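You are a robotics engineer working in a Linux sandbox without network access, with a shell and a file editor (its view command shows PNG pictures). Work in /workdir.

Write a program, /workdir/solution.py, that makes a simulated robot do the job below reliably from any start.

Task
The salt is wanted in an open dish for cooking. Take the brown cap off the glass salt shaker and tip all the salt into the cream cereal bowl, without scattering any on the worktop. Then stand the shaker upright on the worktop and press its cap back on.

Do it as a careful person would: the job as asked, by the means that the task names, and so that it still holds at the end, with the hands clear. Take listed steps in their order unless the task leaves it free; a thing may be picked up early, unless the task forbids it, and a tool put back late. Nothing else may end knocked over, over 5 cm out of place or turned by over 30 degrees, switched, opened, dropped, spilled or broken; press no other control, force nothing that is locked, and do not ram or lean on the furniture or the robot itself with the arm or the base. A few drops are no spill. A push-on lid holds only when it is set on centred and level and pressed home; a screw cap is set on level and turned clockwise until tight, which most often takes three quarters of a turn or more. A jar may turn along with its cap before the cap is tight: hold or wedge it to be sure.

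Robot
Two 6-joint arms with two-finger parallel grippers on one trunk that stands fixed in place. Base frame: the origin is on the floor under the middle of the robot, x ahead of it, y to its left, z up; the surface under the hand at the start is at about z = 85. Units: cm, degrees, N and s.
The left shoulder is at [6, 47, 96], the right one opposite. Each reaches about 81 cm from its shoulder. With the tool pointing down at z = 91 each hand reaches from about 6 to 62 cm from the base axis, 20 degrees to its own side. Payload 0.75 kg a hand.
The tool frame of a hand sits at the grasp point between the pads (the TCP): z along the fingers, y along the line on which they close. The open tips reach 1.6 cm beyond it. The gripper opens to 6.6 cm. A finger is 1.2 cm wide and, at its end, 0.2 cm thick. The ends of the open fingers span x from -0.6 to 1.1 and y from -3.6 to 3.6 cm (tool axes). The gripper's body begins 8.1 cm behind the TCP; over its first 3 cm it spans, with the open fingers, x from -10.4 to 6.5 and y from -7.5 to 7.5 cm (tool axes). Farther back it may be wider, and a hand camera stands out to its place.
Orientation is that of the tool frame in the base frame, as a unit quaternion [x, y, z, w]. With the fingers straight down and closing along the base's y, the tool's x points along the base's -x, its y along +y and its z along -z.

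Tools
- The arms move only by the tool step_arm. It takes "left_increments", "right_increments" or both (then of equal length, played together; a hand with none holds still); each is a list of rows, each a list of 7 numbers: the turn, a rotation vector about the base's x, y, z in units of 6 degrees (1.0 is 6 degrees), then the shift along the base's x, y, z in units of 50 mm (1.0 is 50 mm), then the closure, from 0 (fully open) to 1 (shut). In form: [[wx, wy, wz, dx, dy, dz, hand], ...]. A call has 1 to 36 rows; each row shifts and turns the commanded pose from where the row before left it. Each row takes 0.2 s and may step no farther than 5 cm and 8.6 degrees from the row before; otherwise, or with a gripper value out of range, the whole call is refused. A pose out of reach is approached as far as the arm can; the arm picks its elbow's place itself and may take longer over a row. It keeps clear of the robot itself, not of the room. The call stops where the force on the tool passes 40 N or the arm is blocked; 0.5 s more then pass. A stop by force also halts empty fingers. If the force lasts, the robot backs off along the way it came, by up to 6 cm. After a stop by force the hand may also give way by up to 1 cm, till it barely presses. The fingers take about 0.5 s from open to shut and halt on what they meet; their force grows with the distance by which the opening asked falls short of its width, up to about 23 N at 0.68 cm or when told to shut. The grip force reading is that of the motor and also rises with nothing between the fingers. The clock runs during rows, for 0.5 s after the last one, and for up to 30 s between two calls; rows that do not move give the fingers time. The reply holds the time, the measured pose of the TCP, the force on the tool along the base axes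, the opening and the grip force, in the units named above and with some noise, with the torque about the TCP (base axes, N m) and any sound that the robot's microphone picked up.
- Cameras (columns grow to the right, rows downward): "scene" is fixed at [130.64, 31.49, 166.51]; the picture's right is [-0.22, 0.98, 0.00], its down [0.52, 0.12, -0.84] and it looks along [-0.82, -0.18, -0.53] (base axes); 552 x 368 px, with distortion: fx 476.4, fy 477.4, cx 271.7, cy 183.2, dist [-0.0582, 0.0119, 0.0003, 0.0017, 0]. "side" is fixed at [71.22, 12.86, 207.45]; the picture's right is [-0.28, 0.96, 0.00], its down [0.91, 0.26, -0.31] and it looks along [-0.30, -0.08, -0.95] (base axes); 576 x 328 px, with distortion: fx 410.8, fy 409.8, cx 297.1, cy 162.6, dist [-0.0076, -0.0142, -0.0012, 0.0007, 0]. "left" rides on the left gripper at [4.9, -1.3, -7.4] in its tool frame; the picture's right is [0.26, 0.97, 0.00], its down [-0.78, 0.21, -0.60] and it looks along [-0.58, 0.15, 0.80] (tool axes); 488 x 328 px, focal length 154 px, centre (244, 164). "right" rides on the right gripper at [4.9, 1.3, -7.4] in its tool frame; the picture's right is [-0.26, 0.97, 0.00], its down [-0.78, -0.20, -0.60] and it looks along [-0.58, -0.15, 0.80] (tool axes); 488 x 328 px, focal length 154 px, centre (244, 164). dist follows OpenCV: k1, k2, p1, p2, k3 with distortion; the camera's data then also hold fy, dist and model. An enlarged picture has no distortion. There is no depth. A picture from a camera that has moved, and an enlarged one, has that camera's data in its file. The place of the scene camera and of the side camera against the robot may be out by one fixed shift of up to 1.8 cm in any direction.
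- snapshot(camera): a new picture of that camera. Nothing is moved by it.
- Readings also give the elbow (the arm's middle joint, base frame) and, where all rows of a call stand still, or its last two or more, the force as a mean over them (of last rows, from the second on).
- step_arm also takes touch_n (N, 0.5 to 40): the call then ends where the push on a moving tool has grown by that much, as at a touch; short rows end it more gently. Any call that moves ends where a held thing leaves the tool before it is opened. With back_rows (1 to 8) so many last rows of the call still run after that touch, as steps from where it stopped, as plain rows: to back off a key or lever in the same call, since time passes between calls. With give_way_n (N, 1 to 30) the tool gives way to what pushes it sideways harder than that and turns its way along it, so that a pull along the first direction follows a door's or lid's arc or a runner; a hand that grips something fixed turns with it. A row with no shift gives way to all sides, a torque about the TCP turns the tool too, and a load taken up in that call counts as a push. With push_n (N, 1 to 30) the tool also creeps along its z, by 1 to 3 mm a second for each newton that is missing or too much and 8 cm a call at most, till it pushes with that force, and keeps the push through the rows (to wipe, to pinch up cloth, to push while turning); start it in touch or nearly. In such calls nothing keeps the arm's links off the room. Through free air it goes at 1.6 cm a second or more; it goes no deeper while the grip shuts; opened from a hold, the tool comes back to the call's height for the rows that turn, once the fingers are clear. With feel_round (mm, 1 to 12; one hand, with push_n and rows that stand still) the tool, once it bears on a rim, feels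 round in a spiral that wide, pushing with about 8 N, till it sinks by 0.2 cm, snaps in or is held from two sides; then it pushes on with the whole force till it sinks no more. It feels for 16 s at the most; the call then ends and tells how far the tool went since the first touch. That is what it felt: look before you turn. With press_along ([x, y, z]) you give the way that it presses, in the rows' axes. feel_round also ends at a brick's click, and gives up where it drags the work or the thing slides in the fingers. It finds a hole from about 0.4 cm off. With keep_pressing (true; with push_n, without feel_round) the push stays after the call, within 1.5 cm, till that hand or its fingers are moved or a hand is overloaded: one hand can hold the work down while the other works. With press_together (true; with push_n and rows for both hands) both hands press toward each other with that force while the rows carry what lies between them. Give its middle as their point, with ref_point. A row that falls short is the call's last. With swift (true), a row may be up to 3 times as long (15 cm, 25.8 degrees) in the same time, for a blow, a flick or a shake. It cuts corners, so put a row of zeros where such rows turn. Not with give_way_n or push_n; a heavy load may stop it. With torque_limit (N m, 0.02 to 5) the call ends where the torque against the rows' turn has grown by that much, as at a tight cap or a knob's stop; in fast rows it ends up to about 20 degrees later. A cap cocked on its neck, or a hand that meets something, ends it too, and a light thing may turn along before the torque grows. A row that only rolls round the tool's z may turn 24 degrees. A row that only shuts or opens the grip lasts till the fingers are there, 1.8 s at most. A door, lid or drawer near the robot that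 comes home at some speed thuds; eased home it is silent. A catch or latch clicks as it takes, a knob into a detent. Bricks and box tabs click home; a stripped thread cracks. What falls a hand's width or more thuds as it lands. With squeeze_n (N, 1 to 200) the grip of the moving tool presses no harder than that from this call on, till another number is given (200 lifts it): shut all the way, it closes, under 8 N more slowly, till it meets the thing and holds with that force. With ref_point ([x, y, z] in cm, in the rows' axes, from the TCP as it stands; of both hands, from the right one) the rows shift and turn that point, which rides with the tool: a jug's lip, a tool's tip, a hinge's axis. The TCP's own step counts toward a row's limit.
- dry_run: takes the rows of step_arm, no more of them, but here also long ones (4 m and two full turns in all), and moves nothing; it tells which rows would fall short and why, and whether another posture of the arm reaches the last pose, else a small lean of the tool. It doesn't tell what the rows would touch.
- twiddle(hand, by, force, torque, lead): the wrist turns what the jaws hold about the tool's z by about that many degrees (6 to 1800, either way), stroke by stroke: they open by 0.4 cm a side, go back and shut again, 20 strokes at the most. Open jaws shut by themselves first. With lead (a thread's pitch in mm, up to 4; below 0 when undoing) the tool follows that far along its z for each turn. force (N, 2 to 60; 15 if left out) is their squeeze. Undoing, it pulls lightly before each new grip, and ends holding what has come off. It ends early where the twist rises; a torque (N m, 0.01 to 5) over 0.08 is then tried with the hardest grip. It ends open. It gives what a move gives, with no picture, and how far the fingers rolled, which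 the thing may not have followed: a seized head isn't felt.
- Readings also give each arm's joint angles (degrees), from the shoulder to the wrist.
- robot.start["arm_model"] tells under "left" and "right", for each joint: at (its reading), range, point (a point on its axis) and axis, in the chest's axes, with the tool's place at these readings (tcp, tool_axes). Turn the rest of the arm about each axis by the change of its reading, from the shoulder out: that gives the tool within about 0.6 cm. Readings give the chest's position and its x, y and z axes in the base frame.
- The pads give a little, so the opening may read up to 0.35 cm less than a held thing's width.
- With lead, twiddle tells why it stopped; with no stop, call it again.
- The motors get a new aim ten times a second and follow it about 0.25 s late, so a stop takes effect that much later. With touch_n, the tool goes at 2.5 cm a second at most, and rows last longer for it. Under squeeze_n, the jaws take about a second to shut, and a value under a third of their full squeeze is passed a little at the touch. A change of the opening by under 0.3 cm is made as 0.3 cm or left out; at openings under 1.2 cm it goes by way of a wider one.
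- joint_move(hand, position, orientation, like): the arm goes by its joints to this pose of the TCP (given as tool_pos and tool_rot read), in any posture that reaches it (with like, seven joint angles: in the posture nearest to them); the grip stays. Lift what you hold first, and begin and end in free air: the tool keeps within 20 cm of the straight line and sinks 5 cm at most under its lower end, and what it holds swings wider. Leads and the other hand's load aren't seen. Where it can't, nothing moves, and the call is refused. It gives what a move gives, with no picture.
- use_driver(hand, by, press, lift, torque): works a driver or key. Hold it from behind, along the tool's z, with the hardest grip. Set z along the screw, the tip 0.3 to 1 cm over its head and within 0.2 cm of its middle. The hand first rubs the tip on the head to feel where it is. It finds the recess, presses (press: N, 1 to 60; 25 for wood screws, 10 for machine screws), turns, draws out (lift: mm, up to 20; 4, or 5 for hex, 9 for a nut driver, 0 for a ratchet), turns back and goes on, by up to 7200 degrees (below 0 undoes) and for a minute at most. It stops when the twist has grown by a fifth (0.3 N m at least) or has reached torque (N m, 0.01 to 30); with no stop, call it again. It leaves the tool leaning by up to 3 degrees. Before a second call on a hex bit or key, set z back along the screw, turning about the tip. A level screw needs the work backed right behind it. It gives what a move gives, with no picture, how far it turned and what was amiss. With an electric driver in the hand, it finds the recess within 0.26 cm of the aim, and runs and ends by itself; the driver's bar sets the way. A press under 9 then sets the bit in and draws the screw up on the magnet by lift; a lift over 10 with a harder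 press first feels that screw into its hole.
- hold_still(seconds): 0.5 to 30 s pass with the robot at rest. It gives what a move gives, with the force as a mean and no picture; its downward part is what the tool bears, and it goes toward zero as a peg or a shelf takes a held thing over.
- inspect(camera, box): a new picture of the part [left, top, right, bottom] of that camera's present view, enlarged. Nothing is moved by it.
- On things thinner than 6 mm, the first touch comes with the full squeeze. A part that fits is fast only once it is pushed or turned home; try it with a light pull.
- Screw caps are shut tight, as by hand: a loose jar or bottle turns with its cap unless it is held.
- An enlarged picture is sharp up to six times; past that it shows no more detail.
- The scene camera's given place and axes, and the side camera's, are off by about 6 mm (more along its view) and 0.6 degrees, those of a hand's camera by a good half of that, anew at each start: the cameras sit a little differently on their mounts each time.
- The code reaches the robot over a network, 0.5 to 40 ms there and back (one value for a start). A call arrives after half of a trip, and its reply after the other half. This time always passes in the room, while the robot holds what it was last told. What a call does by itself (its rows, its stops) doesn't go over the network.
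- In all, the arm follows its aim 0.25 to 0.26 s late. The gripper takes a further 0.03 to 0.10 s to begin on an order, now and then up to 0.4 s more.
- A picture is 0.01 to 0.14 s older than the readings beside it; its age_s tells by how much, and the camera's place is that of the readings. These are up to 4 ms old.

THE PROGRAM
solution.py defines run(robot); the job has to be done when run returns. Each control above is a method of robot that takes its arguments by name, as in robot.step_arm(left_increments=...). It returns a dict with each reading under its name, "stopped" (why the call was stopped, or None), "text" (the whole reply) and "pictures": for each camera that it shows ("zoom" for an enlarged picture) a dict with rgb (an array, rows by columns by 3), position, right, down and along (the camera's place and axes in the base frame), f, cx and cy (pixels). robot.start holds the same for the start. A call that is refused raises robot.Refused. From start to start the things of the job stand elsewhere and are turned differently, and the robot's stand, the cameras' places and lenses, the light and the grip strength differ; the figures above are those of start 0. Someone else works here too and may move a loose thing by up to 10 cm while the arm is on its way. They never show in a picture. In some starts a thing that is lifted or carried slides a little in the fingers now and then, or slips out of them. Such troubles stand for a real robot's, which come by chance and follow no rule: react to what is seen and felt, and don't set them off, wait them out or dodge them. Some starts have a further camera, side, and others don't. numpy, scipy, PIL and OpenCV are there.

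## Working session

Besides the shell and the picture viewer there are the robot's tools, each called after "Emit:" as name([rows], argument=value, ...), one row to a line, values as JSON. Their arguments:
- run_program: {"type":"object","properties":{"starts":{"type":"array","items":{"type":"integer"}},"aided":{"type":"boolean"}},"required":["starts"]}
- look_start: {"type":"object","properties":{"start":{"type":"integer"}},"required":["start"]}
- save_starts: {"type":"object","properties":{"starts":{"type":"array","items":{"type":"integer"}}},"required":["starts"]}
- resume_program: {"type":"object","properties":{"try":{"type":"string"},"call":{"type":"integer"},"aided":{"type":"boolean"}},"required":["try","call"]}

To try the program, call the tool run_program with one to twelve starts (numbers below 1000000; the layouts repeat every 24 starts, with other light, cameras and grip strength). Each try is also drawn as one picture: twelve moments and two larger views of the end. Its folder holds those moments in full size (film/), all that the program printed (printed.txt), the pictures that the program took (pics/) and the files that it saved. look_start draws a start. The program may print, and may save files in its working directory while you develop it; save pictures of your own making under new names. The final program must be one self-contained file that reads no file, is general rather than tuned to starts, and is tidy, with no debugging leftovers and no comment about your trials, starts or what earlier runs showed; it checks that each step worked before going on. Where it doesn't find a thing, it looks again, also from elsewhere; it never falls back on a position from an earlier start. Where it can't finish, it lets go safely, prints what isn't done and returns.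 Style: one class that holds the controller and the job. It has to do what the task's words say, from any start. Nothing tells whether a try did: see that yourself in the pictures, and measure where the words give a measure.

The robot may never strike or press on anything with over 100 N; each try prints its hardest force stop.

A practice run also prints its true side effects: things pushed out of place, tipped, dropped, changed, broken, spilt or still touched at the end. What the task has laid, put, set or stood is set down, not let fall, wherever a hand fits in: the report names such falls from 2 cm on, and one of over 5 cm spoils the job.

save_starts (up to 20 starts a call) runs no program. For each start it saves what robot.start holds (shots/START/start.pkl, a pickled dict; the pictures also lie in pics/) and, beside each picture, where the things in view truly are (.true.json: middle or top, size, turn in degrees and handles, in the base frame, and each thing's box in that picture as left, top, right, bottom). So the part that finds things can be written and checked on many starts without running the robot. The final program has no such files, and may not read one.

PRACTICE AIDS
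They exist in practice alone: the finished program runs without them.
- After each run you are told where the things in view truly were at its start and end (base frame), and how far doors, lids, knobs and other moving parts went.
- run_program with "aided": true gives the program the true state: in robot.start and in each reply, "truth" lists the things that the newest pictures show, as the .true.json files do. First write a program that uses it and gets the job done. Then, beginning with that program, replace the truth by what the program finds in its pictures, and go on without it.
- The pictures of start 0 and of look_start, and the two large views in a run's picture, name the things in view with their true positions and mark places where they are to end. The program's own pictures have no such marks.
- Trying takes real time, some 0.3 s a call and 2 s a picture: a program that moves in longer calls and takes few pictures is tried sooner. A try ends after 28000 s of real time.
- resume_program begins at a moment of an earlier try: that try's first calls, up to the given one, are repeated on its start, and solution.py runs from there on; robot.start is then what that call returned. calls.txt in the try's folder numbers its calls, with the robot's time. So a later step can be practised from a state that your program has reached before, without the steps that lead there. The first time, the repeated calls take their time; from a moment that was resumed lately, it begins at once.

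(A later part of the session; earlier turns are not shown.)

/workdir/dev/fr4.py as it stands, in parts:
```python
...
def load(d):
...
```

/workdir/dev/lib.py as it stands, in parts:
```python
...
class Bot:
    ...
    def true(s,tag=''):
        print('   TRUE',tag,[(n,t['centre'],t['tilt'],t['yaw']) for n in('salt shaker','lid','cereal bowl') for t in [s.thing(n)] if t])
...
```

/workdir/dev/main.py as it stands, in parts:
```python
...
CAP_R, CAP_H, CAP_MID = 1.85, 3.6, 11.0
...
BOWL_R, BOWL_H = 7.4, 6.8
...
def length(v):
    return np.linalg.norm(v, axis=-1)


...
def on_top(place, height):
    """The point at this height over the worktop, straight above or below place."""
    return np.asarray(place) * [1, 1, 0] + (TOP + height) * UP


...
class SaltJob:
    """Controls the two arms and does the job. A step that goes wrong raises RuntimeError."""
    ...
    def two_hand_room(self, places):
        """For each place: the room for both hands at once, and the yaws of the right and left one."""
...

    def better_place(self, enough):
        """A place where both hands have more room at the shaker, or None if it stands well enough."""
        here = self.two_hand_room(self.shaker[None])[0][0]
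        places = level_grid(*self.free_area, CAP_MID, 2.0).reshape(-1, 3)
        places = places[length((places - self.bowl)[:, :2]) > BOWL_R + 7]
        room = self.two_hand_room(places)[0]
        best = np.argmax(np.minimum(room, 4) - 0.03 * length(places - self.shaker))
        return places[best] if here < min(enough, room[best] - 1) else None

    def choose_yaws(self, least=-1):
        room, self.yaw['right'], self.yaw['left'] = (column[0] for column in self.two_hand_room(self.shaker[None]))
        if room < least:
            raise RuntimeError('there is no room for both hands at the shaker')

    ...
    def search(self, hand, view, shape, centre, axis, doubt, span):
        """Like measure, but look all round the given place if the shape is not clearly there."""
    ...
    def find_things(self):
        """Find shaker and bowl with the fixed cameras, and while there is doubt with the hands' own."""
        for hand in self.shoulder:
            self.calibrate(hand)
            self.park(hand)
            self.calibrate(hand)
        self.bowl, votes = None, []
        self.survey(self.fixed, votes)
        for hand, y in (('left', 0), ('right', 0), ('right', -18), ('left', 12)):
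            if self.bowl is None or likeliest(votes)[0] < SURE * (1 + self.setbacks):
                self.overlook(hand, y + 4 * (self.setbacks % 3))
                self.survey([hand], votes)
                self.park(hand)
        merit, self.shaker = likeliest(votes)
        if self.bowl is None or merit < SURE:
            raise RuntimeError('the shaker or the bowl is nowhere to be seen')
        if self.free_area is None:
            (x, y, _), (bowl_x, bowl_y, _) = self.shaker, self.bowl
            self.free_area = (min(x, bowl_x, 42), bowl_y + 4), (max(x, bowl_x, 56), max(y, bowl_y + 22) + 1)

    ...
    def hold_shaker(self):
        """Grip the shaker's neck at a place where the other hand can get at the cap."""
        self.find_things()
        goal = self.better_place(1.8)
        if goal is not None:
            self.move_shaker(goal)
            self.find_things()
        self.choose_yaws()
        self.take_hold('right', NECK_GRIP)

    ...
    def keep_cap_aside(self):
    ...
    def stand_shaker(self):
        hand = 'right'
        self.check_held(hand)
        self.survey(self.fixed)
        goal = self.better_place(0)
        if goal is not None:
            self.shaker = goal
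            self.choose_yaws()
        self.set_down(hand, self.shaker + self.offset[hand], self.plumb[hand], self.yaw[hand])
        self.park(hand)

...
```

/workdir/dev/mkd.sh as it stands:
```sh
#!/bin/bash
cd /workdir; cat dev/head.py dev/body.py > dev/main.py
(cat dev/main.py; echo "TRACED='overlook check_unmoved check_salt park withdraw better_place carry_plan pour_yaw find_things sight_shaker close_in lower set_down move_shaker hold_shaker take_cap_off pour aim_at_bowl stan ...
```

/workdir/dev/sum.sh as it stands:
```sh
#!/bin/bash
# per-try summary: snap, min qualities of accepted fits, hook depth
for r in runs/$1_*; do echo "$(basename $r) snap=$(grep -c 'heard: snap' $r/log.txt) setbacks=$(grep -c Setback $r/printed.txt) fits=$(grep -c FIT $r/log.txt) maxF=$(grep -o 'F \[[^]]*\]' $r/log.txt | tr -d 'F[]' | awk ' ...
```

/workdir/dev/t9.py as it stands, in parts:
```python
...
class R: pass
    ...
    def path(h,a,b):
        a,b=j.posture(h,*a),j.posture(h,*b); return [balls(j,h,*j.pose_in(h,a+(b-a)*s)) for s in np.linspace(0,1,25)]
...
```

```bash
cd /workdir; sed -n '112,128p;144,175p' runs/040_start1039/log.txt | cut -c1-230; cat runs/040_start1039/printed.txt; grep -B6 -A3 "left the tool" runs/031_start0/log.txt | cut -c1-200 | head -12
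```

```text
  82.4      #96 FIT24 capped_shape [38.53 11.55 95.38] [-3.5 -1.4] d [ 0.04 -0.02 -0.06] q 0.70 | salt[38.6, 12.0, 90.2]/0 cere[37.9, -10.0, 88.4]/0 lid[38.6, 12.0, 96.0]/0
  82.4      #97 step l n=5 [38.76 11.89 96.77] q [  26.   32.   83.   60.   88. -119.] F [-8.  6.  0.] w 3.59
  84.3     #98 step l n=11 [ 38.56  11.86 101.87] q [  26.   28.   79.   60.   92. -112.] F [ 2. -0. -9.] w 3.59 heard: pop
  87.0     #100 FIT25 cap_shape [ 38.47  11.52 100.57] [-1.8 -0.5] d [ 0.14 -0.01  0.09] q 0.63 | salt[38.7, 12.0, 90.2]/0 cere[37.9, -10.0, 88.4]/0 lid[38.5, 12.0, 101.1]/1
  87.0   > keep_cap_aside
  87.0      #101 step l n=6 [ 45.21  20.24 102.13] q [  14.   36.   66.   60.  106. -112.] F [-19.   4.  -0.] w 3.59
  88.9     #103 FIT26 open_shape [39.13 11.6  96.06] [ 0.7 -1.3] d [ 0.02 -0.09 -0.11] q 0.78 | salt[38.7, 12.0, 90.2]/0 cere[37.9, -10.0, 88.4]/0 lid[45.1, 20.4, 101.3]/4
  88.9  > pour
  88.9     #104 step r n=7 [ 38.86  11.69 100.82] q [ 73.  40.  69. -93.  45. 107.] F [  0.   3. -10.] w 3.43
  90.9     #105 step r n=1 [ 38.84  11.72 101.89] q [ 73.  39.  69. -93.  44. 107.] F [ 4. 19. -8.] w 3.43
  91.7     #107 FIT27 open_shape [ 39.21  11.65 105.37] [ 1.  -1.5] d [ 0.04 -0.04  0.04] q 0.78 | salt[38.7, 12.1, 99.5]/0 cere[37.9, -10.0, 88.4]/0 lid[45.1, 20.5, 101.3]/4
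  91.7   > aim_at_bowl
  91.7      #108 SCAN rim_shape 0.66 [ 37.3 -10.2] 0.41 [58.3 32.2] 0.40 [48.9 25.2] | salt[38.7, 12.1, 99.5]/0 cere[37.9, -10.0, 88.4]/0 lid[45.1, 20.5, 101.3]/4
  91.7      #109 SCAN rim_shape 0.82 [ 33.8 -11.6] 0.42 [24.  -0.7] 0.35 [27.2 20.3] | salt[38.7, 12.1, 99.5]/0 cere[37.9, -10.0, 88.4]/0 lid[45.1, 20.5, 101.3]/4
  91.7    > pour_yaw [ 38.45 -10.4   91.95]
  91.7     = pour_yaw 0.0
  91.7      #110 step r n=24 [ 36.52   0.72 103.63] q [ 75.  24.  94. -94.  58. 116.] F [-0. -3.  0.] w 0.0 stopped in row 5 (right hand): the held thing left the tool; the commanded pose is now the measured one
 110.6     #119 FIT28 open_shape [38.4  11.96 97.02] [-2.3 -5.8] d [-0.55  0.3   0.87] q 0.14 | salt[37.9, 6.0, 90.2]/0 cere[37.9, -10.0, 88.4]/0 lid[44.9, 20.2, 100.9]/4
 110.6     #120 FIT29 open_shape [38.45 12.24 96.74] [-2.1 -8.6] d [-0.51  0.58  0.59] q 0.13 | salt[37.9, 6.0, 90.2]/0 cere[37.9, -10.0, 88.4]/0 lid[44.9, 20.2, 100.9]/4
 110.6     #120 FIT30 open_shape [37.56 12.05 97.05] [ 2.  -8.2] d [-0.45 -1.55  0.46] q 0.13 | salt[37.9, 6.0, 90.2]/0 cere[37.9, -10.0, 88.4]/0 lid[44.9, 20.2, 100.9]/4
 110.6     #120 FIT31 open_shape [38.87 12.22 96.74] [ 3.5 -7.6] d [ 0.36 -0.57 -1.25] q 0.13 | salt[37.9, 6.0, 90.2]/0 cere[37.9, -10.0, 88.4]/0 lid[44.9, 20.2, 100.9]/4
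 110.6     #120 FIT32 open_shape [ 40.54  11.12 100.52] [3.2 3.7] d [ 1.27 -0.2   2.21] q 0.27 | salt[37.9, 6.0, 90.2]/0 cere[37.9, -10.0, 88.4]/0 lid[44.9, 20.2, 100.9]/4
 110.6     #120 FIT33 open_shape [ 39.98   9.65 100.88] [ 9.7 -2.4] d [ 0.14 -0.4   3.52] q 0.38 | salt[37.9, 6.0, 90.2]/0 cere[37.9, -10.0, 88.4]/0 lid[44.9, 20.2, 100.9]/4
 110.6     #120 FIT34 open_shape [39.87  9.56 96.39] [7.8 3.3] d [-0.02 -0.16  0.68] q 0.10 | salt[37.9, 6.0, 90.2]/0 cere[37.9, -10.0, 88.4]/0 lid[44.9, 20.2, 100.9]/4
 110.6     #120 FIT35 open_shape [39.54 10.93 95.09] [-9.8  7. ] d [0.14 0.41 0.76] q 0.09 | salt[37.9, 6.0, 90.2]/0 cere[37.9, -10.0, 88.4]/0 lid[44.9, 20.2, 100.9]/4
 110.6     #120 FIT36 open_shape [38.38 11.75 94.16] [-1.3  4.3] d [-0.26 -0.25  0.16] q 0.07 | salt[37.9, 6.0, 90.2]/0 cere[37.9, -10.0, 88.4]/0 lid[44.9, 20.2, 100.9]/4
 110.6     #120 FIT37 open_shape [38.29 13.69 94.94] [ 6.6 -2.9] d [ 0.23  0.42 -0.01] q 0.14 | salt[37.9, 6.0, 90.2]/0 cere[37.9, -10.0, 88.4]/0 lid[44.9, 20.2, 100.9]/4
 110.6     #121 FIT38 open_shape [ 39.82   9.63 100.57] [11.9 -2. ] d [-0.16 -0.02 -0.31] q 0.37 | salt[37.9, 6.0, 90.2]/0 cere[37.9, -10.0, 88.4]/0 lid[44.9, 20.2, 100.9]/4
 110.6     #121 SCAN open_shape 0.57 [39.8  5.9] 0.31 [34.1 19.1] 0.30 [44.6  6.5] | salt[37.9, 6.0, 90.2]/0 cere[37.9, -10.0, 88.4]/0 lid[44.9, 20.2, 100.9]/4
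 110.6     #121 SCAN open_shape 0.60 [37.4  5.6] 0.31 [51.8 19.4] 0.29 [51.8 13.4] | salt[37.9, 6.0, 90.2]/0 cere[37.9, -10.0, 88.4]/0 lid[44.9, 20.2, 100.9]/4
 110.6     #121 SCAN open_shape 0.34 [46.4 -0.4] 0.32 [46.4 16.4] 0.32 [51.8  2.3] | salt[37.9, 6.0, 90.2]/0 cere[37.9, -10.0, 88.4]/0 lid[44.9, 20.2, 100.9]/4
 110.6     #122 FIT39 open_shape [38.21  5.54 95.4 ] [ 1.6 -0.1] d [ 0.86 -0.02 -0.75] q 0.85 | salt[37.9, 6.0, 90.2]/0 cere[37.9, -10.0, 88.4]/0 lid[44.9, 20.2, 100.9]/4
 110.6     #123 FIT40 open_shape [38.18  5.54 95.43] [ 1.4 -0.1] d [-1.58 -0.32  1.28] q 0.85 | salt[37.9, 6.0, 90.2]/0 cere[37.9, -10.0, 88.4]/0 lid[44.9, 20.2, 100.9]/4
 110.6     #124 FIT41 open_shape [46.68 -0.66 98.79] [10.7  0.5] d [ 0.32 -0.22  0.63] q 0.27 | salt[37.9, 6.0, 90.2]/0 cere[37.9, -10.0, 88.4]/0 lid[44.9, 20.2, 100.9]/4
 110.6     #125 FIT42 open_shape [45.61 15.38 99.23] [ 1.3 -0.2] d [-0.75 -0.98  1.08] q 0.24 | salt[37.9, 6.0, 90.2]/0 cere[37.9, -10.0, 88.4]/0 lid[44.9, 20.2, 100.9]/4
 110.6     #126 FIT43 open_shape [50.66  2.18 97.56] [10.  -1.3] d [-1.09 -0.08 -0.59] q 0.28 | salt[37.9, 6.0, 90.2]/0 cere[37.9, -10.0, 88.4]/0 lid[44.9, 20.2, 100.9]/4
 110.6   = sight_shaker (array([38.18,  5.54, 95.43]), array([ 0.02, -0.  ,  1.  ]))
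 110.6  > close_in right (7.5, 12.0, 6.6) [38.18  5.54 95.43] [ 0.02 -0.    1.  ]
 110.6     #127 step r n=5 [ 32.41   7.38 104.11] q [ 73.  24.  74. -41.  46.  57.] F [-1. -2. -1.] w 6.59
 115.5     #128 step r n=14 [32.71  4.78 94.93] q [ 82.  41.  79. -85.  71. 117.] F [ -2. -17.   3.] w 6.59
 118.8     #130 FIT44 open_shape [39.22  5.54 96.19] [ 4.2 -0.9] d [1.04 0.   0.76] q 0.81 | salt[37.9, 6.0, 90.2]/0 cere[37.9, -10.0, 88.4]/0 lid[44.9, 20.2, 100.9]/4
 118.8     #131 step r n=3 [36.19  5.02 93.44] q [ 78.  44.  76. -86.  67. 117.] F [ -4. -17.   4.] w 6.59
 120.1     #132 step r n=1 [36.05  5.35 93.34] q [ 78.  45.  75. -86.  67. 117.] F [ -3. -19.   4.] w 6.59
 120.8     #134 FIT45 open_shape [38.62  5.51 96.2 ] [ 1.2 -1.4] d [-0.6  -0.03  0.01] q 0.75 | salt[37.9, 6.0, 90.2]/0 cere[37.9, -10.0, 88.4]/0 lid[44.9, 20.2, 100.9]/4
 120.8     #135 step r n=2 [37.87  5.44 92.63] q [ 76.  46.  73. -87.  66. 118.] F [ -6. -17.   4.] w 6.59
 121.9     #136 step r n=1 [38.08  5.67 92.64] q [ 76.  47.  72. -87.  65. 117.] F [ -6. -19.   3.] w 6.59
 122.7     #138 FIT46 open_shape [38.49  5.52 96.19] [ 0.8 -1.6] d [-0.13  0.02 -0.01] q 0.75 | salt[37.9, 6.0, 90.2]/0 cere[37.9, -10.0, 88.4]/0 lid[44.8, 20.2, 100.9]/4
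 122.7     #139 step r n=5 [38.16  5.72 92.66] q [ 76.  47.  72. -87.  65. 117.] F [ -5. -13.   4.] w 3.46
 124.5  > pour
Setback: stopped in row 5 (right hand): the held thing left the tool; the commanded pose is now the measured one
  85.3     #107 FIT38 open_shape [ 43.51   3.33 101.71] [-2.5 -1.2] d [ 0.39 -0.71 -2.32] q 0.56 | salt[42.6, 2.8, 92.9]/2 cere[42.5, -18.7, 88.4]/0 lid[46.3, 12.6, 101.9]/3
  85.3     #107 FIT39 open_shape [ 41.65   5.19 105.42] [-3.2  6.5] d [-0.71 -0.04  0.48] q 0.24 | salt[42.6, 2.8, 92.9]/2 cere[42.5, -18.7, 88.4]/0 lid[46.3, 12.6, 101.9]/3
  85.3     #108 FIT40 open_shape [ 43.56   3.34 101.86] [-0.9 -1.9] d [0.05 0.02 0.15] q 0.26 | salt[43.4, 2.1, 90.2]/0 cere[42.5, -18.7, 88.4]/0 lid[46.3, 12.6, 101.9]/3
  85.3   ! pour RuntimeError('the right camera does not show what the hand holds')
  85.3  > recover
  85.3   > keep_cap_aside
  85.3      #109 step l n=1 [ 46.39  12.79 103.  ] q [  20.   31.   73.   66.   84. -103.] F [-2.  1. -1.] w 3.52 stopped in row 1 (right hand): the held thing left the tool; the commanded pose is now
  87.0    ! keep_cap_aside RuntimeError('stopped in row 1 (right hand): the held thing left the tool; the commanded pose is now the measured one')
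  87.0   ! recover RuntimeError('stopped in row 1 (right hand): the held thing left the tool; the commanded pose is now the measured one')
  87.0  > recover
  87.0   > keep_cap_aside
  87.0      #110 step l n=1 [ 46.35  12.53 101.95] q [  21.   32.   73.   66.   84. -103.] F [-17.   8.   0.] w 3.52
```

View /workdir/runs/040_start1039/film.png

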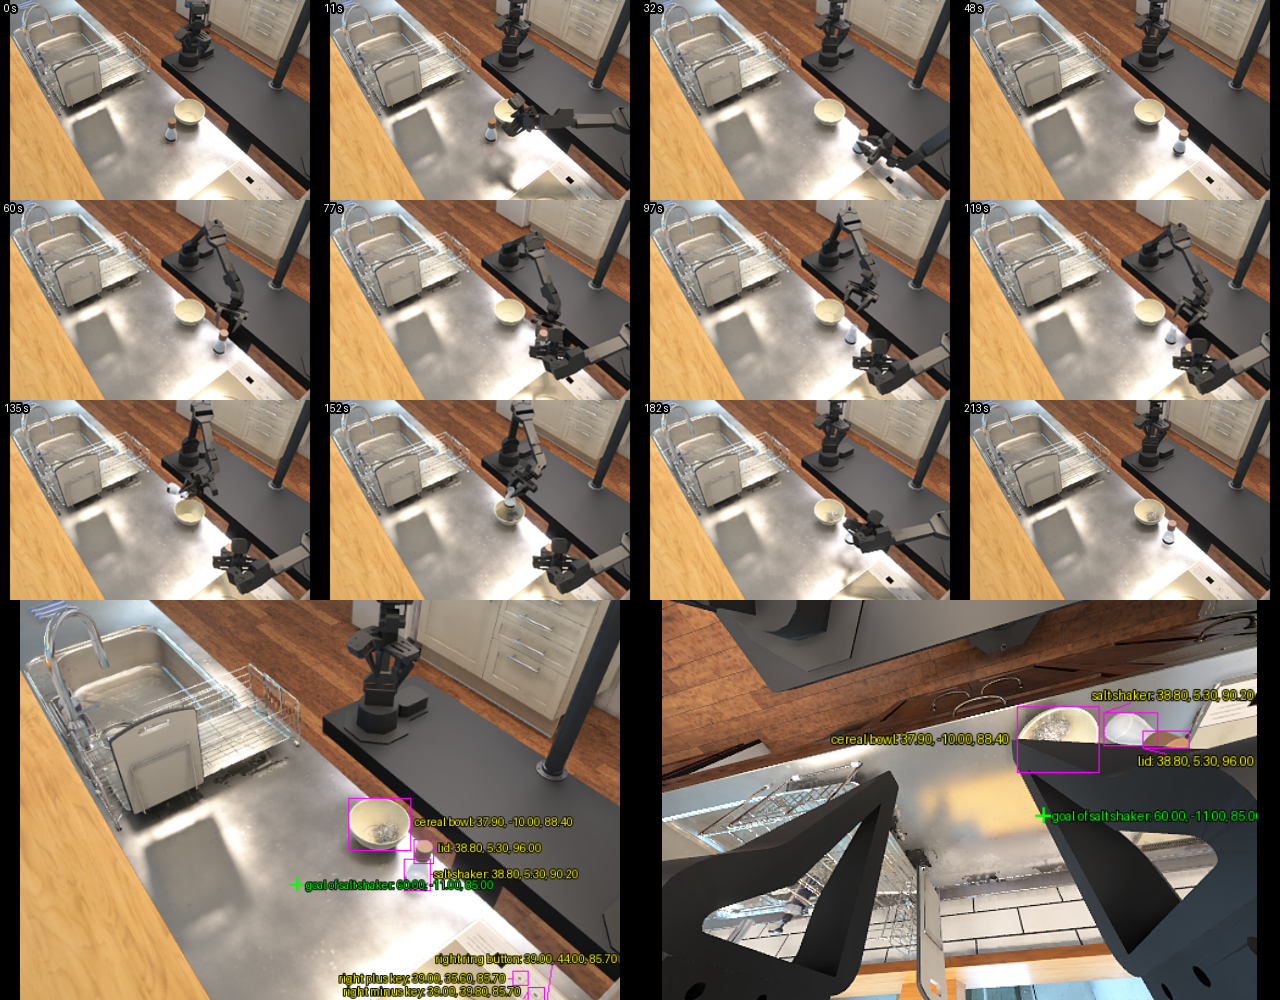

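```bash
cd /workdir; python3 - <<'E'
def sub(path, old, new):
    s=open(path).read()
    assert s.count(old)==1,(path,old,s.count(old))
    open(path,'w').write(s.replace(old,new))
H,B='dev/head.py','dev/body.py'
sub(B,'''    def better_place(self, enough):
        """A place where both hands have more room at the shaker, or None if it stands well enough."""
        here = self.two_hand_room(self.shaker[None])[0][0]
''','''    def best_place(self):
        """The free place where both hands have most room at the shaker, that room, and the room at its own."""
''')
sub(B,'''        return places[best] if here < min(enough, room[best] - 1) else None
''','''        return places[best], room[best], self.two_hand_room(self.shaker[None])[0][0]
''')
sub(B,'''        goal = self.better_place(1.8)
        if goal is not None:
''','''        goal, room, own_room = self.best_place()
        if own_room < min(1.8, room - 1):
''')
sub(B,'''        goal = self.better_place(0)
        if goal is not None:
            self.shaker = goal
            self.choose_yaws()
''','''        goal, room, own_room = self.best_place()
        near_edge = self.shaker[0] < self.free_area[0][0] - 1.5
        if own_room < min(0, room - 1) or (near_edge and room > 1):
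            self.shaker = goal
            self.choose_yaws()
            self.keep_cap_aside()
''')
sub(B,"self.free_area = (min(x, bowl_x, 42), bowl_y + 4)","self.free_area = (min(x + 4, bowl_x, 42), bowl_y + 4)")
E
sed -i "s/better_place/best_place/" dev/mkd.sh; dev/mkd.sh
cat > dev/bp.py <<'E'
import sys,pickle,json; sys.path.insert(0,'dev')
from main import *
np.set_printoptions(precision=1,suppress=True)
class R: pass
for s in range(24):
    r=R(); r.start=pickle.load(open(f'shots/{s}/start.pkl','rb')); T={}
    for c in ('scene','side'):
        for t in json.load(open(f'shots/{s}/pics/000_{c}.true.json'))['things']: T[t['name']]=np.array(t.get('centre',t.get('top')))
    j=SaltJob(r); j.shaker=on_top(T['salt shaker'],CAP_MID); j.bowl=on_top(T['cereal bowl'],BOWL_H); c=T['middle worktop']
    (x,y,_),(bx,by,_)=j.shaker,j.bowl; j.free_area=(min(x+4,bx,42),by+4),(max(x,bx,56),max(y,by+22)+1)
    g,room,own=j.best_place(); out=f'{s:2d} sh {j.shaker[:2]} bowl {j.bowl[:2]} own {own:.1f}'
    if own<min(1.8,room-1): j.shaker=g; out+=f' CARRY {g[:2]} {room:.1f}'
    g,room,own=j.best_place()
    if own<min(0,room-1) or (j.shaker[0]<j.free_area[0][0]-1.5 and room>1): j.shaker=g; out+=f' STAND {g[:2]} {room:.1f}'
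    print(out,'| rel',(j.shaker-c)[:2],'to bowl %.1f'%length((j.shaker-j.bowl)[:2]))
E
python3 dev/bp.py
```

```text
 0 sh [50.5 -4.8] bowl [ 42.5 -18.7] own -1.1 CARRY [42.   3.3] 4.2 | rel [-18.   14.3] to bowl 22.0
 1 sh [52.  10.7] bowl [47.5 -2.1] own -1.3 CARRY [42.  13.9] 2.3 | rel [-18.    4.9] to bowl 16.9
 2 sh [46.  15.9] bowl [ 40.7 -16.2] own 2.0 | rel [-14.   16.9] to bowl 32.5
 3 sh [46.9 12.8] bowl [39.  -9.1] own 1.9 | rel [-13.1  13.8] to bowl 23.3
 4 sh [57.2 10. ] bowl [ 39.9 -13.9] own 0.5 CARRY [43.9 10.1] 4.3 | rel [-16.1  11.1] to bowl 24.3
 5 sh [33.1 10.2] bowl [48.9  0.8] own 6.6 STAND [37.1 12.8] 4.6 | rel [-22.9   3.8] to bowl 16.8
 6 sh [43.8 -2.7] bowl [ 34.5 -16.3] own -0.8 CARRY [36.5  3.7] 4.0 | rel [-18.5  14.7] to bowl 20.1
 7 sh [52.  -6.1] bowl [ 37.9 -10. ] own -3.0 CARRY [37.9 12. ] 4.0 | rel [-22.1  23. ] to bowl 22.0
 8 sh [59.1 -1.6] bowl [ 42.5 -10.3] own -2.7 CARRY [42.  11.7] 3.8 | rel [-18.   22.7] to bowl 22.0
 9 sh [53.2 -6.1] bowl [ 43.5 -23.4] own -0.6 CARRY [42.  -1.4] 4.0 | rel [-13.    9.6] to bowl 22.1
10 sh [37.3 18.8] bowl [ 43.4 -11.1] own 3.0 STAND [41.3 14.9] 4.2 | rel [-18.7  15.9] to bowl 26.1
11 sh [47.  -3.9] bowl [ 42.1 -27.2] own 2.2 | rel [-18.   12.1] to bowl 23.8
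12 sh [46.8 14.6] bowl [42.2 -6.1] own 0.8 CARRY [42.  15.9] 2.4 | rel [-18.    6.9] to bowl 22.0
13 sh [54.1  4.1] bowl [ 45.5 -12.5] own -0.7 CARRY [44.   9.5] 4.7 | rel [-16.   10.5] to bowl 22.1
14 sh [36.1 20.5] bowl [48.  -5.8] own 2.4 STAND [40.1 16.2] 4.0 | rel [-19.9   7.2] to bowl 23.4
15 sh [44.  -1.3] bowl [ 64.1 -26.4] own 3.3 | rel [-16.    9.7] to bowl 32.2
16 sh [49.3 10.8] bowl [ 56.2 -13.5] own 3.5 | rel [-10.7  11.8] to bowl 25.3
17 sh [47.  10.3] bowl [ 51.1 -15.8] own 4.8 | rel [-13.   11.3] to bowl 26.4
18 sh [66.3  9.9] bowl [43.7 -9.6] own -5.1 CARRY [42.  12.4] 3.8 | rel [-23.    8.4] to bowl 22.1
19 sh [48.2 -2. ] bowl [ 60.9 -16.9] own 2.5 | rel [-11.8   9. ] to bowl 19.6
20 sh [45.3 -2.2] bowl [ 41.2 -30.9] own 2.9 | rel [-19.7  13.8] to bowl 29.0
21 sh [33.6 12.3] bowl [ 59.3 -13.9] own 7.2 STAND [37.6 12.1] 6.5 | rel [-22.4  13.1] to bowl 33.9
22 sh [64.6  9.1] bowl [54.3 -6.3] own -3.4 CARRY [46.   9.7] 4.3 | rel [-14.   10.7] to bowl 18.0
23 sh [60.2  9.9] bowl [42.7 -2.3] own -1.8 CARRY [42.  19.7] 1.0 | rel [-18.   10.7] to bowl 22.0
```

Emit:
run_program(starts=[77,82,86,93,101,106,110,117,71,70,66,73])

```text
start 77: the program ran to its end; ended at 147 s after 153 calls; force stops 0; side effects: none; picture: runs/041_start77/film.png
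truly, at the start (base frame, cm): salt shaker middle [33.1, 10.2, 90.2], turned -178.0 degrees; cereal bowl middle [48.9, 0.8, 88.4], turned -90.0 degrees; middle worktop top [60.0, 9.0, 85.0], turned -90.0 degrees; lid middle [33.1, 10.2, 96.0], turned -178.0 degrees; dish rack middle [61.8, -39.9, 97.4], turned -90.0 degrees; drip tray middle [61.1, -43.5, 88.4], turned -90.0 degrees
truly, at the end (base frame, cm): salt shaker middle [38.4, 12.1, 90.2], turned -167.0 degrees; cereal bowl middle [48.9, 0.8, 88.4], turned -90.0 degrees; middle worktop top [60.0, 9.0, 85.0], turned -90.0 degrees; right ring button middle [39.0, 64.0, 85.7], slid to -0.0 (shut 0.0, open 0.2); lid middle [38.4, 12.1, 96.0], turned -163.0 degrees
truly, parts that move: right plus key slides from 0 (shut) to 2 (open) mm: -0 at the start, -0 to -0 on the way, -0 at the end; right minus key slides from 0 (shut) to 2 (open) mm: -0 at the start, -0 to -0 on the way, -0 at the end; right ring button slides from 0 (shut) to 2 (open) mm: -0 at the start, -0 to -0 on the way, -0 at the end; cutlery drawer slides from 0 (shut) to 400 (open) mm: 0 at the start, 0 to 0 on the way, 0 at the end; hob power button slides from 0 (shut) to 2 (open) mm: -0 at the start, -0 to -0 on the way, -0 at the end

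start 82: the program ran to its end; ended at 151 s after 160 calls; force stops 0; side effects: none; picture: runs/041_start82/film.png
truly, at the start (base frame, cm): salt shaker middle [37.3, 18.8, 90.2], turned -134.0 degrees; cereal bowl middle [43.4, -11.1, 88.4], turned 126.0 degrees; middle worktop top [60.0, -1.0, 85.0], turned -90.0 degrees; lid middle [37.3, 18.8, 96.0], turned -134.0 degrees; dish rack middle [61.8, -49.9, 97.4], turned -90.0 degrees; drip tray middle [61.1, -53.5, 88.4], turned -90.0 degrees; right plus key middle [39.0, 45.6, 85.7], slid to -0.0 (shut 0.0, open 0.2); right minus key middle [39.0, 49.8, 85.7], slid to -0.0 (shut 0.0, open 0.2)
truly, at the end (base frame, cm): salt shaker middle [42.3, 13.8, 90.2], turned -143.0 degrees; cereal bowl middle [43.4, -11.1, 88.4], turned 126.0 degrees; middle worktop top [60.0, -1.0, 85.0], turned -90.0 degrees; right plus key middle [39.0, 45.6, 85.7], slid to -0.0 (shut 0.0, open 0.2); right minus key middle [39.0, 49.8, 85.7], slid to -0.0 (shut 0.0, open 0.2); right ring button middle [39.0, 54.0, 85.7], slid to -0.0 (shut 0.0, open 0.2); lid middle [42.3, 13.8, 96.0], turned -121.0 degrees
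truly, parts that move: right plus key slides from 0 (shut) to 2 (open) mm: -0 at the start, -0 to -0 on the way, -0 at the end; right minus key slides from 0 (shut) to 2 (open) mm: -0 at the start, -0 to -0 on the way, -0 at the end; right ring button slides from 0 (shut) to 2 (open) mm: -0 at the start, -0 to -0 on the way, -0 at the end; grill control flap turns from 0 (shut) to 42 (open) degrees: -0 at the start, -0 to -0 on the way, -0 at the end; cutlery drawer slides from 0 (shut) to 400 (open) mm: 0 at the start, 0 to 0 on the way, 0 at the end

start 86: the program ran to its end; ended at 183 s after 189 calls; force stops 0; side effects: none; picture: runs/041_start86/film.png
truly, at the start (base frame, cm): salt shaker middle [36.1, 20.5, 90.2], turned 134.0 degrees; cereal bowl middle [48.0, -5.8, 88.4], turned 128.0 degrees; middle worktop top [60.0, 9.0, 85.0], turned -90.0 degrees; lid middle [36.1, 20.5, 96.0], turned 134.0 degrees; dish rack middle [61.8, -39.9, 97.4], turned -90.0 degrees; drip tray middle [61.1, -43.5, 88.4], turned -90.0 degrees
truly, at the end (base frame, cm): salt shaker middle [41.1, 12.6, 90.2], turned 134.0 degrees; cereal bowl middle [48.0, -5.8, 88.4], turned 128.0 degrees; middle worktop top [60.0, 9.0, 85.0], turned -90.0 degrees; right plus key middle [39.0, 55.6, 85.7], slid to -0.0 (shut 0.0, open 0.2); right minus key middle [39.0, 59.8, 85.7], slid to -0.0 (shut 0.0, open 0.2); right ring button middle [39.0, 64.0, 85.7], slid to -0.0 (shut 0.0, open 0.2); lid middle [41.1, 12.6, 96.0], turned 132.0 degrees
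truly, parts that move: right plus key slides from 0 (shut) to 2 (open) mm: -0 at the start, -0 to -0 on the way, -0 at the end; right minus key slides from 0 (shut) to 2 (open) mm: -0 at the start, -0 to -0 on the way, -0 at the end; right ring button slides from 0 (shut) to 2 (open) mm: -0 at the start, -0 to -0 on the way, -0 at the end; grill control flap turns from 0 (shut) to 42 (open) degrees: -0 at the start, -0 to -0 on the way, -0 at the end; cutlery drawer slides from 0 (shut) to 400 (open) mm: 0 at the start, 0 to 0 on the way, 0 at the end

start 93: the program ran to its end; ended at 149 s after 148 calls; force stops 0; side effects: none; picture: runs/041_start93/film.png
truly, at the start (base frame, cm): salt shaker middle [33.6, 12.3, 90.2], turned -164.0 degrees; cereal bowl middle [59.3, -13.9, 88.4], turned 167.0 degrees; middle worktop top [60.0, -1.0, 85.0], turned -90.0 degrees; lid middle [33.6, 12.3, 96.0], turned -164.0 degrees; dish rack middle [61.8, -49.9, 97.4], turned -90.0 degrees; drip tray middle [61.1, -53.5, 88.4], turned -90.0 degrees
truly, at the end (base frame, cm): salt shaker middle [38.8, 11.1, 90.2], turned -166.0 degrees; cereal bowl middle [59.3, -13.9, 88.4], turned 167.0 degrees; middle worktop top [60.0, -1.0, 85.0], turned -90.0 degrees; right minus key middle [39.0, 49.8, 85.7], slid to -0.0 (shut 0.0, open 0.2); right ring button middle [39.0, 54.0, 85.7], slid to -0.0 (shut 0.0, open 0.2); lid middle [38.8, 11.1, 96.0], turned -156.0 degrees
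truly, parts that move: right plus key slides from 0 (shut) to 2 (open) mm: -0 at the start, -0 to -0 on the way, -0 at the end; right minus key slides from 0 (shut) to 2 (open) mm: -0 at the start, -0 to -0 on the way, -0 at the end; right ring button slides from 0 (shut) to 2 (open) mm: -0 at the start, -0 to -0 on the way, -0 at the end; hob power button slides from 0 (shut) to 2 (open) mm: -0 at the start, -0 to -0 on the way, -0 at the end; cutlery drawer slides from 0 (shut) to 400 (open) mm: 0 at the start, 0 to 0 on the way, 0 at the end; grill control flap turns from 0 (shut) to 42 (open) degrees: -0 at the start, -0 to -0 on the way, -0 at the end

start 101: the program ran to its end; ended at 138 s after 143 calls; force stops 0; side effects: none; picture: runs/041_start101/film.png
truly, at the start (base frame, cm): salt shaker middle [33.1, 10.2, 90.2], turned -178.0 degrees; cereal bowl middle [48.9, 0.8, 88.4], turned -90.0 degrees; middle worktop top [60.0, 9.0, 85.0], turned -90.0 degrees; lid middle [33.1, 10.2, 96.0], turned -178.0 degrees
truly, at the end (base frame, cm): salt shaker middle [37.8, 9.3, 90.2], turned 175.0 degrees; cereal bowl middle [48.9, 0.8, 88.4], turned -90.0 degrees; middle worktop top [60.0, 9.0, 85.0], turned -90.0 degrees; right plus key middle [39.0, 55.6, 85.7], slid to -0.0 (shut 0.0, open 0.2); right minus key middle [39.0, 59.8, 85.7], slid to -0.0 (shut 0.0, open 0.2); right ring button middle [39.0, 64.0, 85.7], slid to -0.0 (shut 0.0, open 0.2); lid middle [37.8, 9.3, 96.0], turned -171.0 degrees
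truly, parts that move: right plus key slides from 0 (shut) to 2 (open) mm: -0 at the start, -0 to -0 on the way, -0 at the end; right minus key slides from 0 (shut) to 2 (open) mm: -0 at the start, -0 to -0 on the way, -0 at the end; right ring button slides from 0 (shut) to 2 (open) mm: -0 at the start, -0 to -0 on the way, -0 at the end; cutlery drawer slides from 0 (shut) to 400 (open) mm: 0 at the start, 0 to 0 on the way, 0 at the end; hob power button slides from 0 (shut) to 2 (open) mm: -0 at the start, -0 to -0 on the way, -0 at the end

start 106: the program ran to its end; ended at 149 s after 147 calls; force stops 0; side effects: none; picture: runs/041_start106/film.png
truly, at the start (base frame, cm): salt shaker middle [37.3, 18.8, 90.2], turned -134.0 degrees; cereal bowl middle [43.4, -11.1, 88.4], turned 126.0 degrees; middle worktop top [60.0, -1.0, 85.0], turned -90.0 degrees; lid middle [37.3, 18.8, 96.0], turned -134.0 degrees; dish rack middle [61.8, -49.9, 97.4], turned -90.0 degrees; drip tray middle [61.1, -53.5, 88.4], turned -90.0 degrees
truly, at the end (base frame, cm): salt shaker middle [42.4, 13.7, 90.2], turned -144.0 degrees; cereal bowl middle [43.4, -11.1, 88.4], turned 126.0 degrees; middle worktop top [60.0, -1.0, 85.0], turned -90.0 degrees; right plus key middle [39.0, 45.6, 85.7], slid to -0.0 (shut 0.0, open 0.2); right minus key middle [39.0, 49.8, 85.7], slid to -0.0 (shut 0.0, open 0.2); right ring button middle [39.0, 54.0, 85.7], slid to -0.0 (shut 0.0, open 0.2); lid middle [42.4, 13.7, 96.0], turned -117.0 degrees
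truly, parts that move: right plus key slides from 0 (shut) to 2 (open) mm: -0 at the start, -0 to -0 on the way, -0 at the end; right minus key slides from 0 (shut) to 2 (open) mm: -0 at the start, -0 to -0 on the way, -0 at the end; right ring button slides from 0 (shut) to 2 (open) mm: -0 at the start, -0 to -0 on the way, -0 at the end; grill control flap turns from 0 (shut) to 42 (open) degrees: -0 at the start, -0 to -0 on the way, -0 at the end; cutlery drawer slides from 0 (shut) to 400 (open) mm: 0 at the start, 0 to 0 on the way, 0 at the end

start 110: the program ran to its end; ended at 143 s after 150 calls; force stops 0; side effects: none; picture: runs/041_start110/film.png
truly, at the start (base frame, cm): salt shaker middle [36.1, 20.5, 90.2], turned 134.0 degrees; cereal bowl middle [48.0, -5.8, 88.4], turned 128.0 degrees; middle worktop top [60.0, 9.0, 85.0], turned -90.0 degrees; lid middle [36.1, 20.5, 96.0], turned 134.0 degrees; dish rack middle [61.8, -39.9, 97.4], turned -90.0 degrees; drip tray middle [61.1, -43.5, 88.4], turned -90.0 degrees
truly, at the end (base frame, cm): salt shaker middle [40.8, 13.3, 90.2], turned 123.0 degrees; cereal bowl middle [48.0, -5.8, 88.4], turned 128.0 degrees; middle worktop top [60.0, 9.0, 85.0], turned -90.0 degrees; right plus key middle [39.0, 55.6, 85.7], slid to -0.0 (shut 0.0, open 0.2); right minus key middle [39.0, 59.8, 85.7], slid to -0.0 (shut 0.0, open 0.2); right ring button middle [39.0, 64.0, 85.7], slid to -0.0 (shut 0.0, open 0.2); lid middle [40.8, 13.3, 96.0], turned 152.0 degrees
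truly, parts that move: right plus key slides from 0 (shut) to 2 (open) mm: -0 at the start, -0 to -0 on the way, -0 at the end; right minus key slides from 0 (shut) to 2 (open) mm: -0 at the start, -0 to -0 on the way, -0 at the end; right ring button slides from 0 (shut) to 2 (open) mm: -0 at the start, -0 to -0 on the way, -0 at the end; cutlery drawer slides from 0 (shut) to 400 (open) mm: 0 at the start, 0 to 0 on the way, 0 at the end; grill control flap turns from 0 (shut) to 42 (open) degrees: -0 at the start, -0 to -0 on the way, -0 at the end

start 117: the program ran to its end; ended at 141 s after 137 calls; force stops 0; side effects: none; picture: runs/041_start117/film.png
truly, at the start (base frame, cm): salt shaker middle [33.6, 12.3, 90.2], turned -164.0 degrees; cereal bowl middle [59.3, -13.9, 88.4], turned 167.0 degrees; middle worktop top [60.0, -1.0, 85.0], turned -90.0 degrees; lid middle [33.6, 12.3, 96.0], turned -164.0 degrees
truly, at the end (base frame, cm): salt shaker middle [38.6, 10.8, 90.2], turned -168.0 degrees; cereal bowl middle [59.3, -13.9, 88.4], turned 167.0 degrees; middle worktop top [60.0, -1.0, 85.0], turned -90.0 degrees; right plus key middle [39.0, 45.6, 85.7], slid to -0.0 (shut 0.0, open 0.2); right minus key middle [39.0, 49.8, 85.7], slid to -0.0 (shut 0.0, open 0.2); right ring button middle [39.0, 54.0, 85.7], slid to -0.0 (shut 0.0, open 0.2); lid middle [38.6, 10.8, 96.0], turned -154.0 degrees
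truly, parts that move: right plus key slides from 0 (shut) to 2 (open) mm: -0 at the start, -0 to -0 on the way, -0 at the end; right minus key slides from 0 (shut) to 2 (open) mm: -0 at the start, -0 to -0 on the way, -0 at the end; right ring button slides from 0 (shut) to 2 (open) mm: -0 at the start, -0 to -0 on the way, -0 at the end; hob power button slides from 0 (shut) to 2 (open) mm: -0 at the start, -0 to -0 on the way, -0 at the end; cutlery drawer slides from 0 (shut) to 400 (open) mm: 0 at the start, 0 to 0 on the way, 0 at the end; grill control flap turns from 0 (shut) to 42 (open) degrees: -0 at the start, -0 to -0 on the way, -0 at the end

start 71: the program ran to its end; ended at 183 s after 191 calls; force stops 0; side effects: none; picture: runs/041_start71/film.png
truly, at the start (base frame, cm): salt shaker middle [60.2, 9.9, 90.2], turned -117.0 degrees; cereal bowl middle [42.7, -2.3, 88.4], turned -10.0 degrees; middle worktop top [60.0, 9.0, 85.0], turned -90.0 degrees; lid middle [60.2, 9.9, 96.0], turned -117.0 degrees; dish rack middle [61.8, -39.9, 97.4], turned -90.0 degrees; drip tray middle [61.1, -43.5, 88.4], turned -90.0 degrees
truly, at the end (base frame, cm): salt shaker middle [42.2, 19.2, 90.2], turned -140.0 degrees; cereal bowl middle [42.7, -2.3, 88.4], turned -10.0 degrees; middle worktop top [60.0, 9.0, 85.0], turned -90.0 degrees; right plus key middle [39.0, 55.6, 85.7], slid to -0.0 (shut 0.0, open 0.2); lid middle [42.2, 19.2, 96.0], turned -139.0 degrees; right minus key middle [39.0, 59.8, 85.7], slid to -0.0 (shut 0.0, open 0.2); right ring button middle [39.0, 64.0, 85.7], slid to -0.0 (shut 0.0, open 0.2)
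truly, parts that move: right plus key slides from 0 (shut) to 2 (open) mm: -0 at the start, -0 to -0 on the way, -0 at the end; right minus key slides from 0 (shut) to 2 (open) mm: -0 at the start, -0 to -0 on the way, -0 at the end; right ring button slides from 0 (shut) to 2 (open) mm: -0 at the start, -0 to -0 on the way, -0 at the end; cutlery drawer slides from 0 (shut) to 400 (open) mm: 0 at the start, 0 to 0 on the way, 0 at the end

start 70: the program ran to its end; ended at 188 s after 196 calls; force stops 0; side effects: none; picture: runs/041_start70/film.png
truly, at the start (base frame, cm): salt shaker middle [64.6, 9.1, 90.2], turned -91.0 degrees; cereal bowl middle [54.3, -6.3, 88.4], turned -141.0 degrees; middle worktop top [60.0, -1.0, 85.0], turned -90.0 degrees; lid middle [64.6, 9.1, 96.0], turned -91.0 degrees
truly, at the end (base frame, cm): salt shaker middle [47.1, 9.6, 90.2], turned -112.0 degrees; cereal bowl middle [54.3, -6.3, 88.4], turned -141.0 degrees; middle worktop top [60.0, -1.0, 85.0], turned -90.0 degrees; right plus key middle [39.0, 45.6, 85.7], slid to -0.0 (shut 0.0, open 0.2); right minus key middle [39.0, 49.8, 85.7], slid to -0.0 (shut 0.0, open 0.2); right ring button middle [39.0, 54.0, 85.7], slid to -0.0 (shut 0.0, open 0.2); lid middle [47.1, 9.6, 96.0], turned -97.0 degrees
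truly, parts that move: right plus key slides from 0 (shut) to 2 (open) mm: -0 at the start, -0 to -0 on the way, -0 at the end; right minus key slides from 0 (shut) to 2 (open) mm: -0 at the start, -0 to -0 on the way, -0 at the end; right ring button slides from 0 (shut) to 2 (open) mm: -0 at the start, -0 to -0 on the way, -0 at the end; cutlery drawer slides from 0 (shut) to 400 (open) mm: 0 at the start, 0 to 0 on the way, 0 at the end; grill control flap turns from 0 (shut) to 42 (open) degrees: -0 at the start, -0 to -0 on the way, -0 at the end

start 66: the program ran to its end; ended at 192 s after 206 calls; force stops 0; side effects: none; picture: runs/041_start66/film.png
truly, at the start (base frame, cm): salt shaker middle [66.3, 9.9, 90.2], turned 109.0 degrees; cereal bowl middle [43.7, -9.6, 88.4], turned 66.0 degrees; middle worktop top [65.0, 4.0, 85.0], turned -90.0 degrees; lid middle [66.3, 9.9, 96.0], turned 109.0 degrees
truly, at the end (base frame, cm): salt shaker middle [42.4, 11.4, 90.2], turned 115.0 degrees; cereal bowl middle [43.7, -9.6, 88.4], turned 66.0 degrees; middle worktop top [65.0, 4.0, 85.0], turned -90.0 degrees; right plus key middle [44.0, 50.6, 85.7], slid to -0.0 (shut 0.0, open 0.2); right minus key middle [44.0, 54.8, 85.7], slid to -0.0 (shut 0.0, open 0.2); right ring button middle [44.0, 59.0, 85.7], slid to -0.0 (shut 0.0, open 0.2); lid middle [42.4, 11.4, 96.0], turned 111.0 degrees
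truly, parts that move: right plus key slides from 0 (shut) to 2 (open) mm: -0 at the start, -0 to -0 on the way, -0 at the end; right minus key slides from 0 (shut) to 2 (open) mm: -0 at the start, -0 to -0 on the way, -0 at the end; right ring button slides from 0 (shut) to 2 (open) mm: -0 at the start, -0 to -0 on the way, -0 at the end; cutlery drawer slides from 0 (shut) to 400 (open) mm: 0 at the start, 0 to 0 on the way, 0 at the end; grill control flap turns from 0 (shut) to 42 (open) degrees: -0 at the start, -0 to -0 on the way, -0 at the end

start 73: the program ran to its end; ended at 184 s after 188 calls; force stops 0; side effects: none; picture: runs/041_start73/film.png
truly, at the start (base frame, cm): salt shaker middle [52.0, 10.7, 90.2], turned -95.0 degrees; cereal bowl middle [47.5, -2.1, 88.4], turned -81.0 degrees; middle worktop top [60.0, 9.0, 85.0], turned -90.0 degrees; lid middle [52.0, 10.7, 96.0], turned -95.0 degrees; dish rack middle [61.8, -39.9, 97.4], turned -90.0 degrees; drip tray middle [61.1, -43.5, 88.4], turned -90.0 degrees
truly, at the end (base frame, cm): salt shaker middle [43.5, 14.7, 90.2], turned -98.0 degrees; cereal bowl middle [47.5, -2.1, 88.4], turned -81.0 degrees; middle worktop top [60.0, 9.0, 85.0], turned -90.0 degrees; right plus key middle [39.0, 55.6, 85.7], slid to -0.0 (shut 0.0, open 0.2); right minus key middle [39.0, 59.8, 85.7], slid to -0.0 (shut 0.0, open 0.2); right ring button middle [39.0, 64.0, 85.7], slid to -0.0 (shut 0.0, open 0.2); lid middle [43.5, 14.7, 96.0], turned -90.0 degrees
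truly, parts that move: right plus key slides from 0 (shut) to 2 (open) mm: -0 at the start, -0 to -0 on the way, -0 at the end; right minus key slides from 0 (shut) to 2 (open) mm: -0 at the start, -0 to -0 on the way, -0 at the end; right ring button slides from 0 (shut) to 2 (open) mm: -0 at the start, -0 to -0 on the way, -0 at the end; cutlery drawer slides from 0 (shut) to 400 (open) mm: 0 at the start, 0 to 0 on the way, 0 at the end
```

```bash
cd /workdir; dev/sum.sh 041; dev/mkd.sh; cp dev/main.py solution.py; cp dev/main.py dev/main_v6.py; awk 'length>120{print FILENAME": "FNR": "length}' solution.py; wc -l solution.py
python3 - <<'E'
import ast,re,collections
src=open('/workdir/solution.py').read(); t=ast.parse(src)
names=collections.Counter(re.findall(r'[A-Za-z_]\w*',src))
defs=[n.name for n in ast.walk(t) if isinstance(n,(ast.FunctionDef,ast.ClassDef))]
glob=[x.id for n in t.body if isinstance(n,ast.Assign) for tg in n.targets for x in ast.walk(tg) if isinstance(x,ast.Name)]
imps=[a.asname or a.name for n in t.body if isinstance(n,(ast.Import,ast.ImportFrom)) for a in n.names]
print('used once only:',[d for d in defs+glob+imps if names[d]<2])
for f in ast.walk(t):
    if isinstance(f,ast.FunctionDef):
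        st={x.id for x in ast.walk(f) if isinstance(x,ast.Name) and isinstance(x.ctx,ast.Store)}|{a.arg for a in f.args.args}
        ld={x.id for x in ast.walk(f) if isinstance(x,ast.Name) and isinstance(x.ctx,ast.Load)}
        u=st-ld-{'_','self'}
        if u: print(f.name,'unused',u)
print([l for l in src.split('\n') if re.search(r'\bopen\(|pickle|truth|trial\b|\bstart \d|earlier run|print\(',l)])
E
grep -n "#" solution.py | cut -c1-160
```

```text
041_start101 snap=1 setbacks=0 fits=42 maxF=28
041_start106 snap=1 setbacks=0 fits=33 maxF=27
041_start110 snap=1 setbacks=0 fits=34 maxF=29
041_start117 snap=1 setbacks=0 fits=31 maxF=21
041_start66 snap=1 setbacks=0 fits=85 maxF=23
041_start70 snap=1 setbacks=0 fits=83 maxF=28
041_start71 snap=1 setbacks=0 fits=45 maxF=29
041_start73 snap=1 setbacks=0 fits=53 maxF=37
041_start77 snap=1 setbacks=0 fits=73 maxF=28
041_start82 snap=1 setbacks=0 fits=65 maxF=27
041_start86 snap=1 setbacks=0 fits=45 maxF=30
041_start93 snap=1 setbacks=0 fits=42 maxF=19
1064 solution.py
used once only: ['__init__']
rim_shape unused {'eye'}
["            print('Setback:', trouble)", "            print('Not done: the salt has not been seen in the bowl.')", "            print('Not done: the cap is not pressed back on the shaker.')"]
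25:# Grips on the standing shaker: height over the worktop, pitch of the tool, opening beforehand.
30:FAIR, CLEAR = 0.46, 0.54  # the quality of an outline's match
31:SURE = 0.25  # the merit that sightings of the shaker have to add up to
33:# Where a hand looks for the shaker from: how far back and to the left of its usual place.
35:# Pouring: roll and pitch of the tool; the mouth's place ahead of, left of and above the bowl's foot.
39:# Hooking the cap over the mouth: its tilt, and its opening's place beside and above the mouth.
41:# Base, shoulder and elbow: how they follow from a posture, what they do to it, and their play.
45:# The edges of a finger as its hand's camera sees them, in the tool frame with y from the pad's face.
48:# Balls (x, y, z, radius) in the tool frame that enclose a hand.
57:# Geometry
120:# Outlines. Each takes the eye in the thing's frame (z along its axis, x toward the eye) and gives
121:# the outline's parts. A part has rows of (point, tangent, point inside); the brown cap comes first.
170:# Pictures
397:        self.mount = {}  # the error in each hand camera's given place
399:        self.offset = {'left': np.zeros(3), 'right': np.zeros(3)}  # what a camera sees less the common place
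400:        self.plumb = {'left': UP, 'right': UP}  # the standing shaker's axis, as each hand sees it
401:        self.held = {}  # centre and axis, in the tool frame, of what each hand holds
403:        self.cap = 'on'  # then 'off', 'loose' on the neck, and 'home'
404:        self.snapped = True  # the cap pops as it comes off and snaps as it goes home
406:        self.salt_seen = None  # whether it shows in the bowl, once that has been looked at
410:    # Readings and motion
496:    # Arm geometry
542:    # Planning
613:    # Seeing
759:    # Taking and setting down
840:    # The steps of the job
959:        lowest = (self.shaker + self.offset[hand])[2] - 0.6  # from afar, clear glass may seem lower than it is
```

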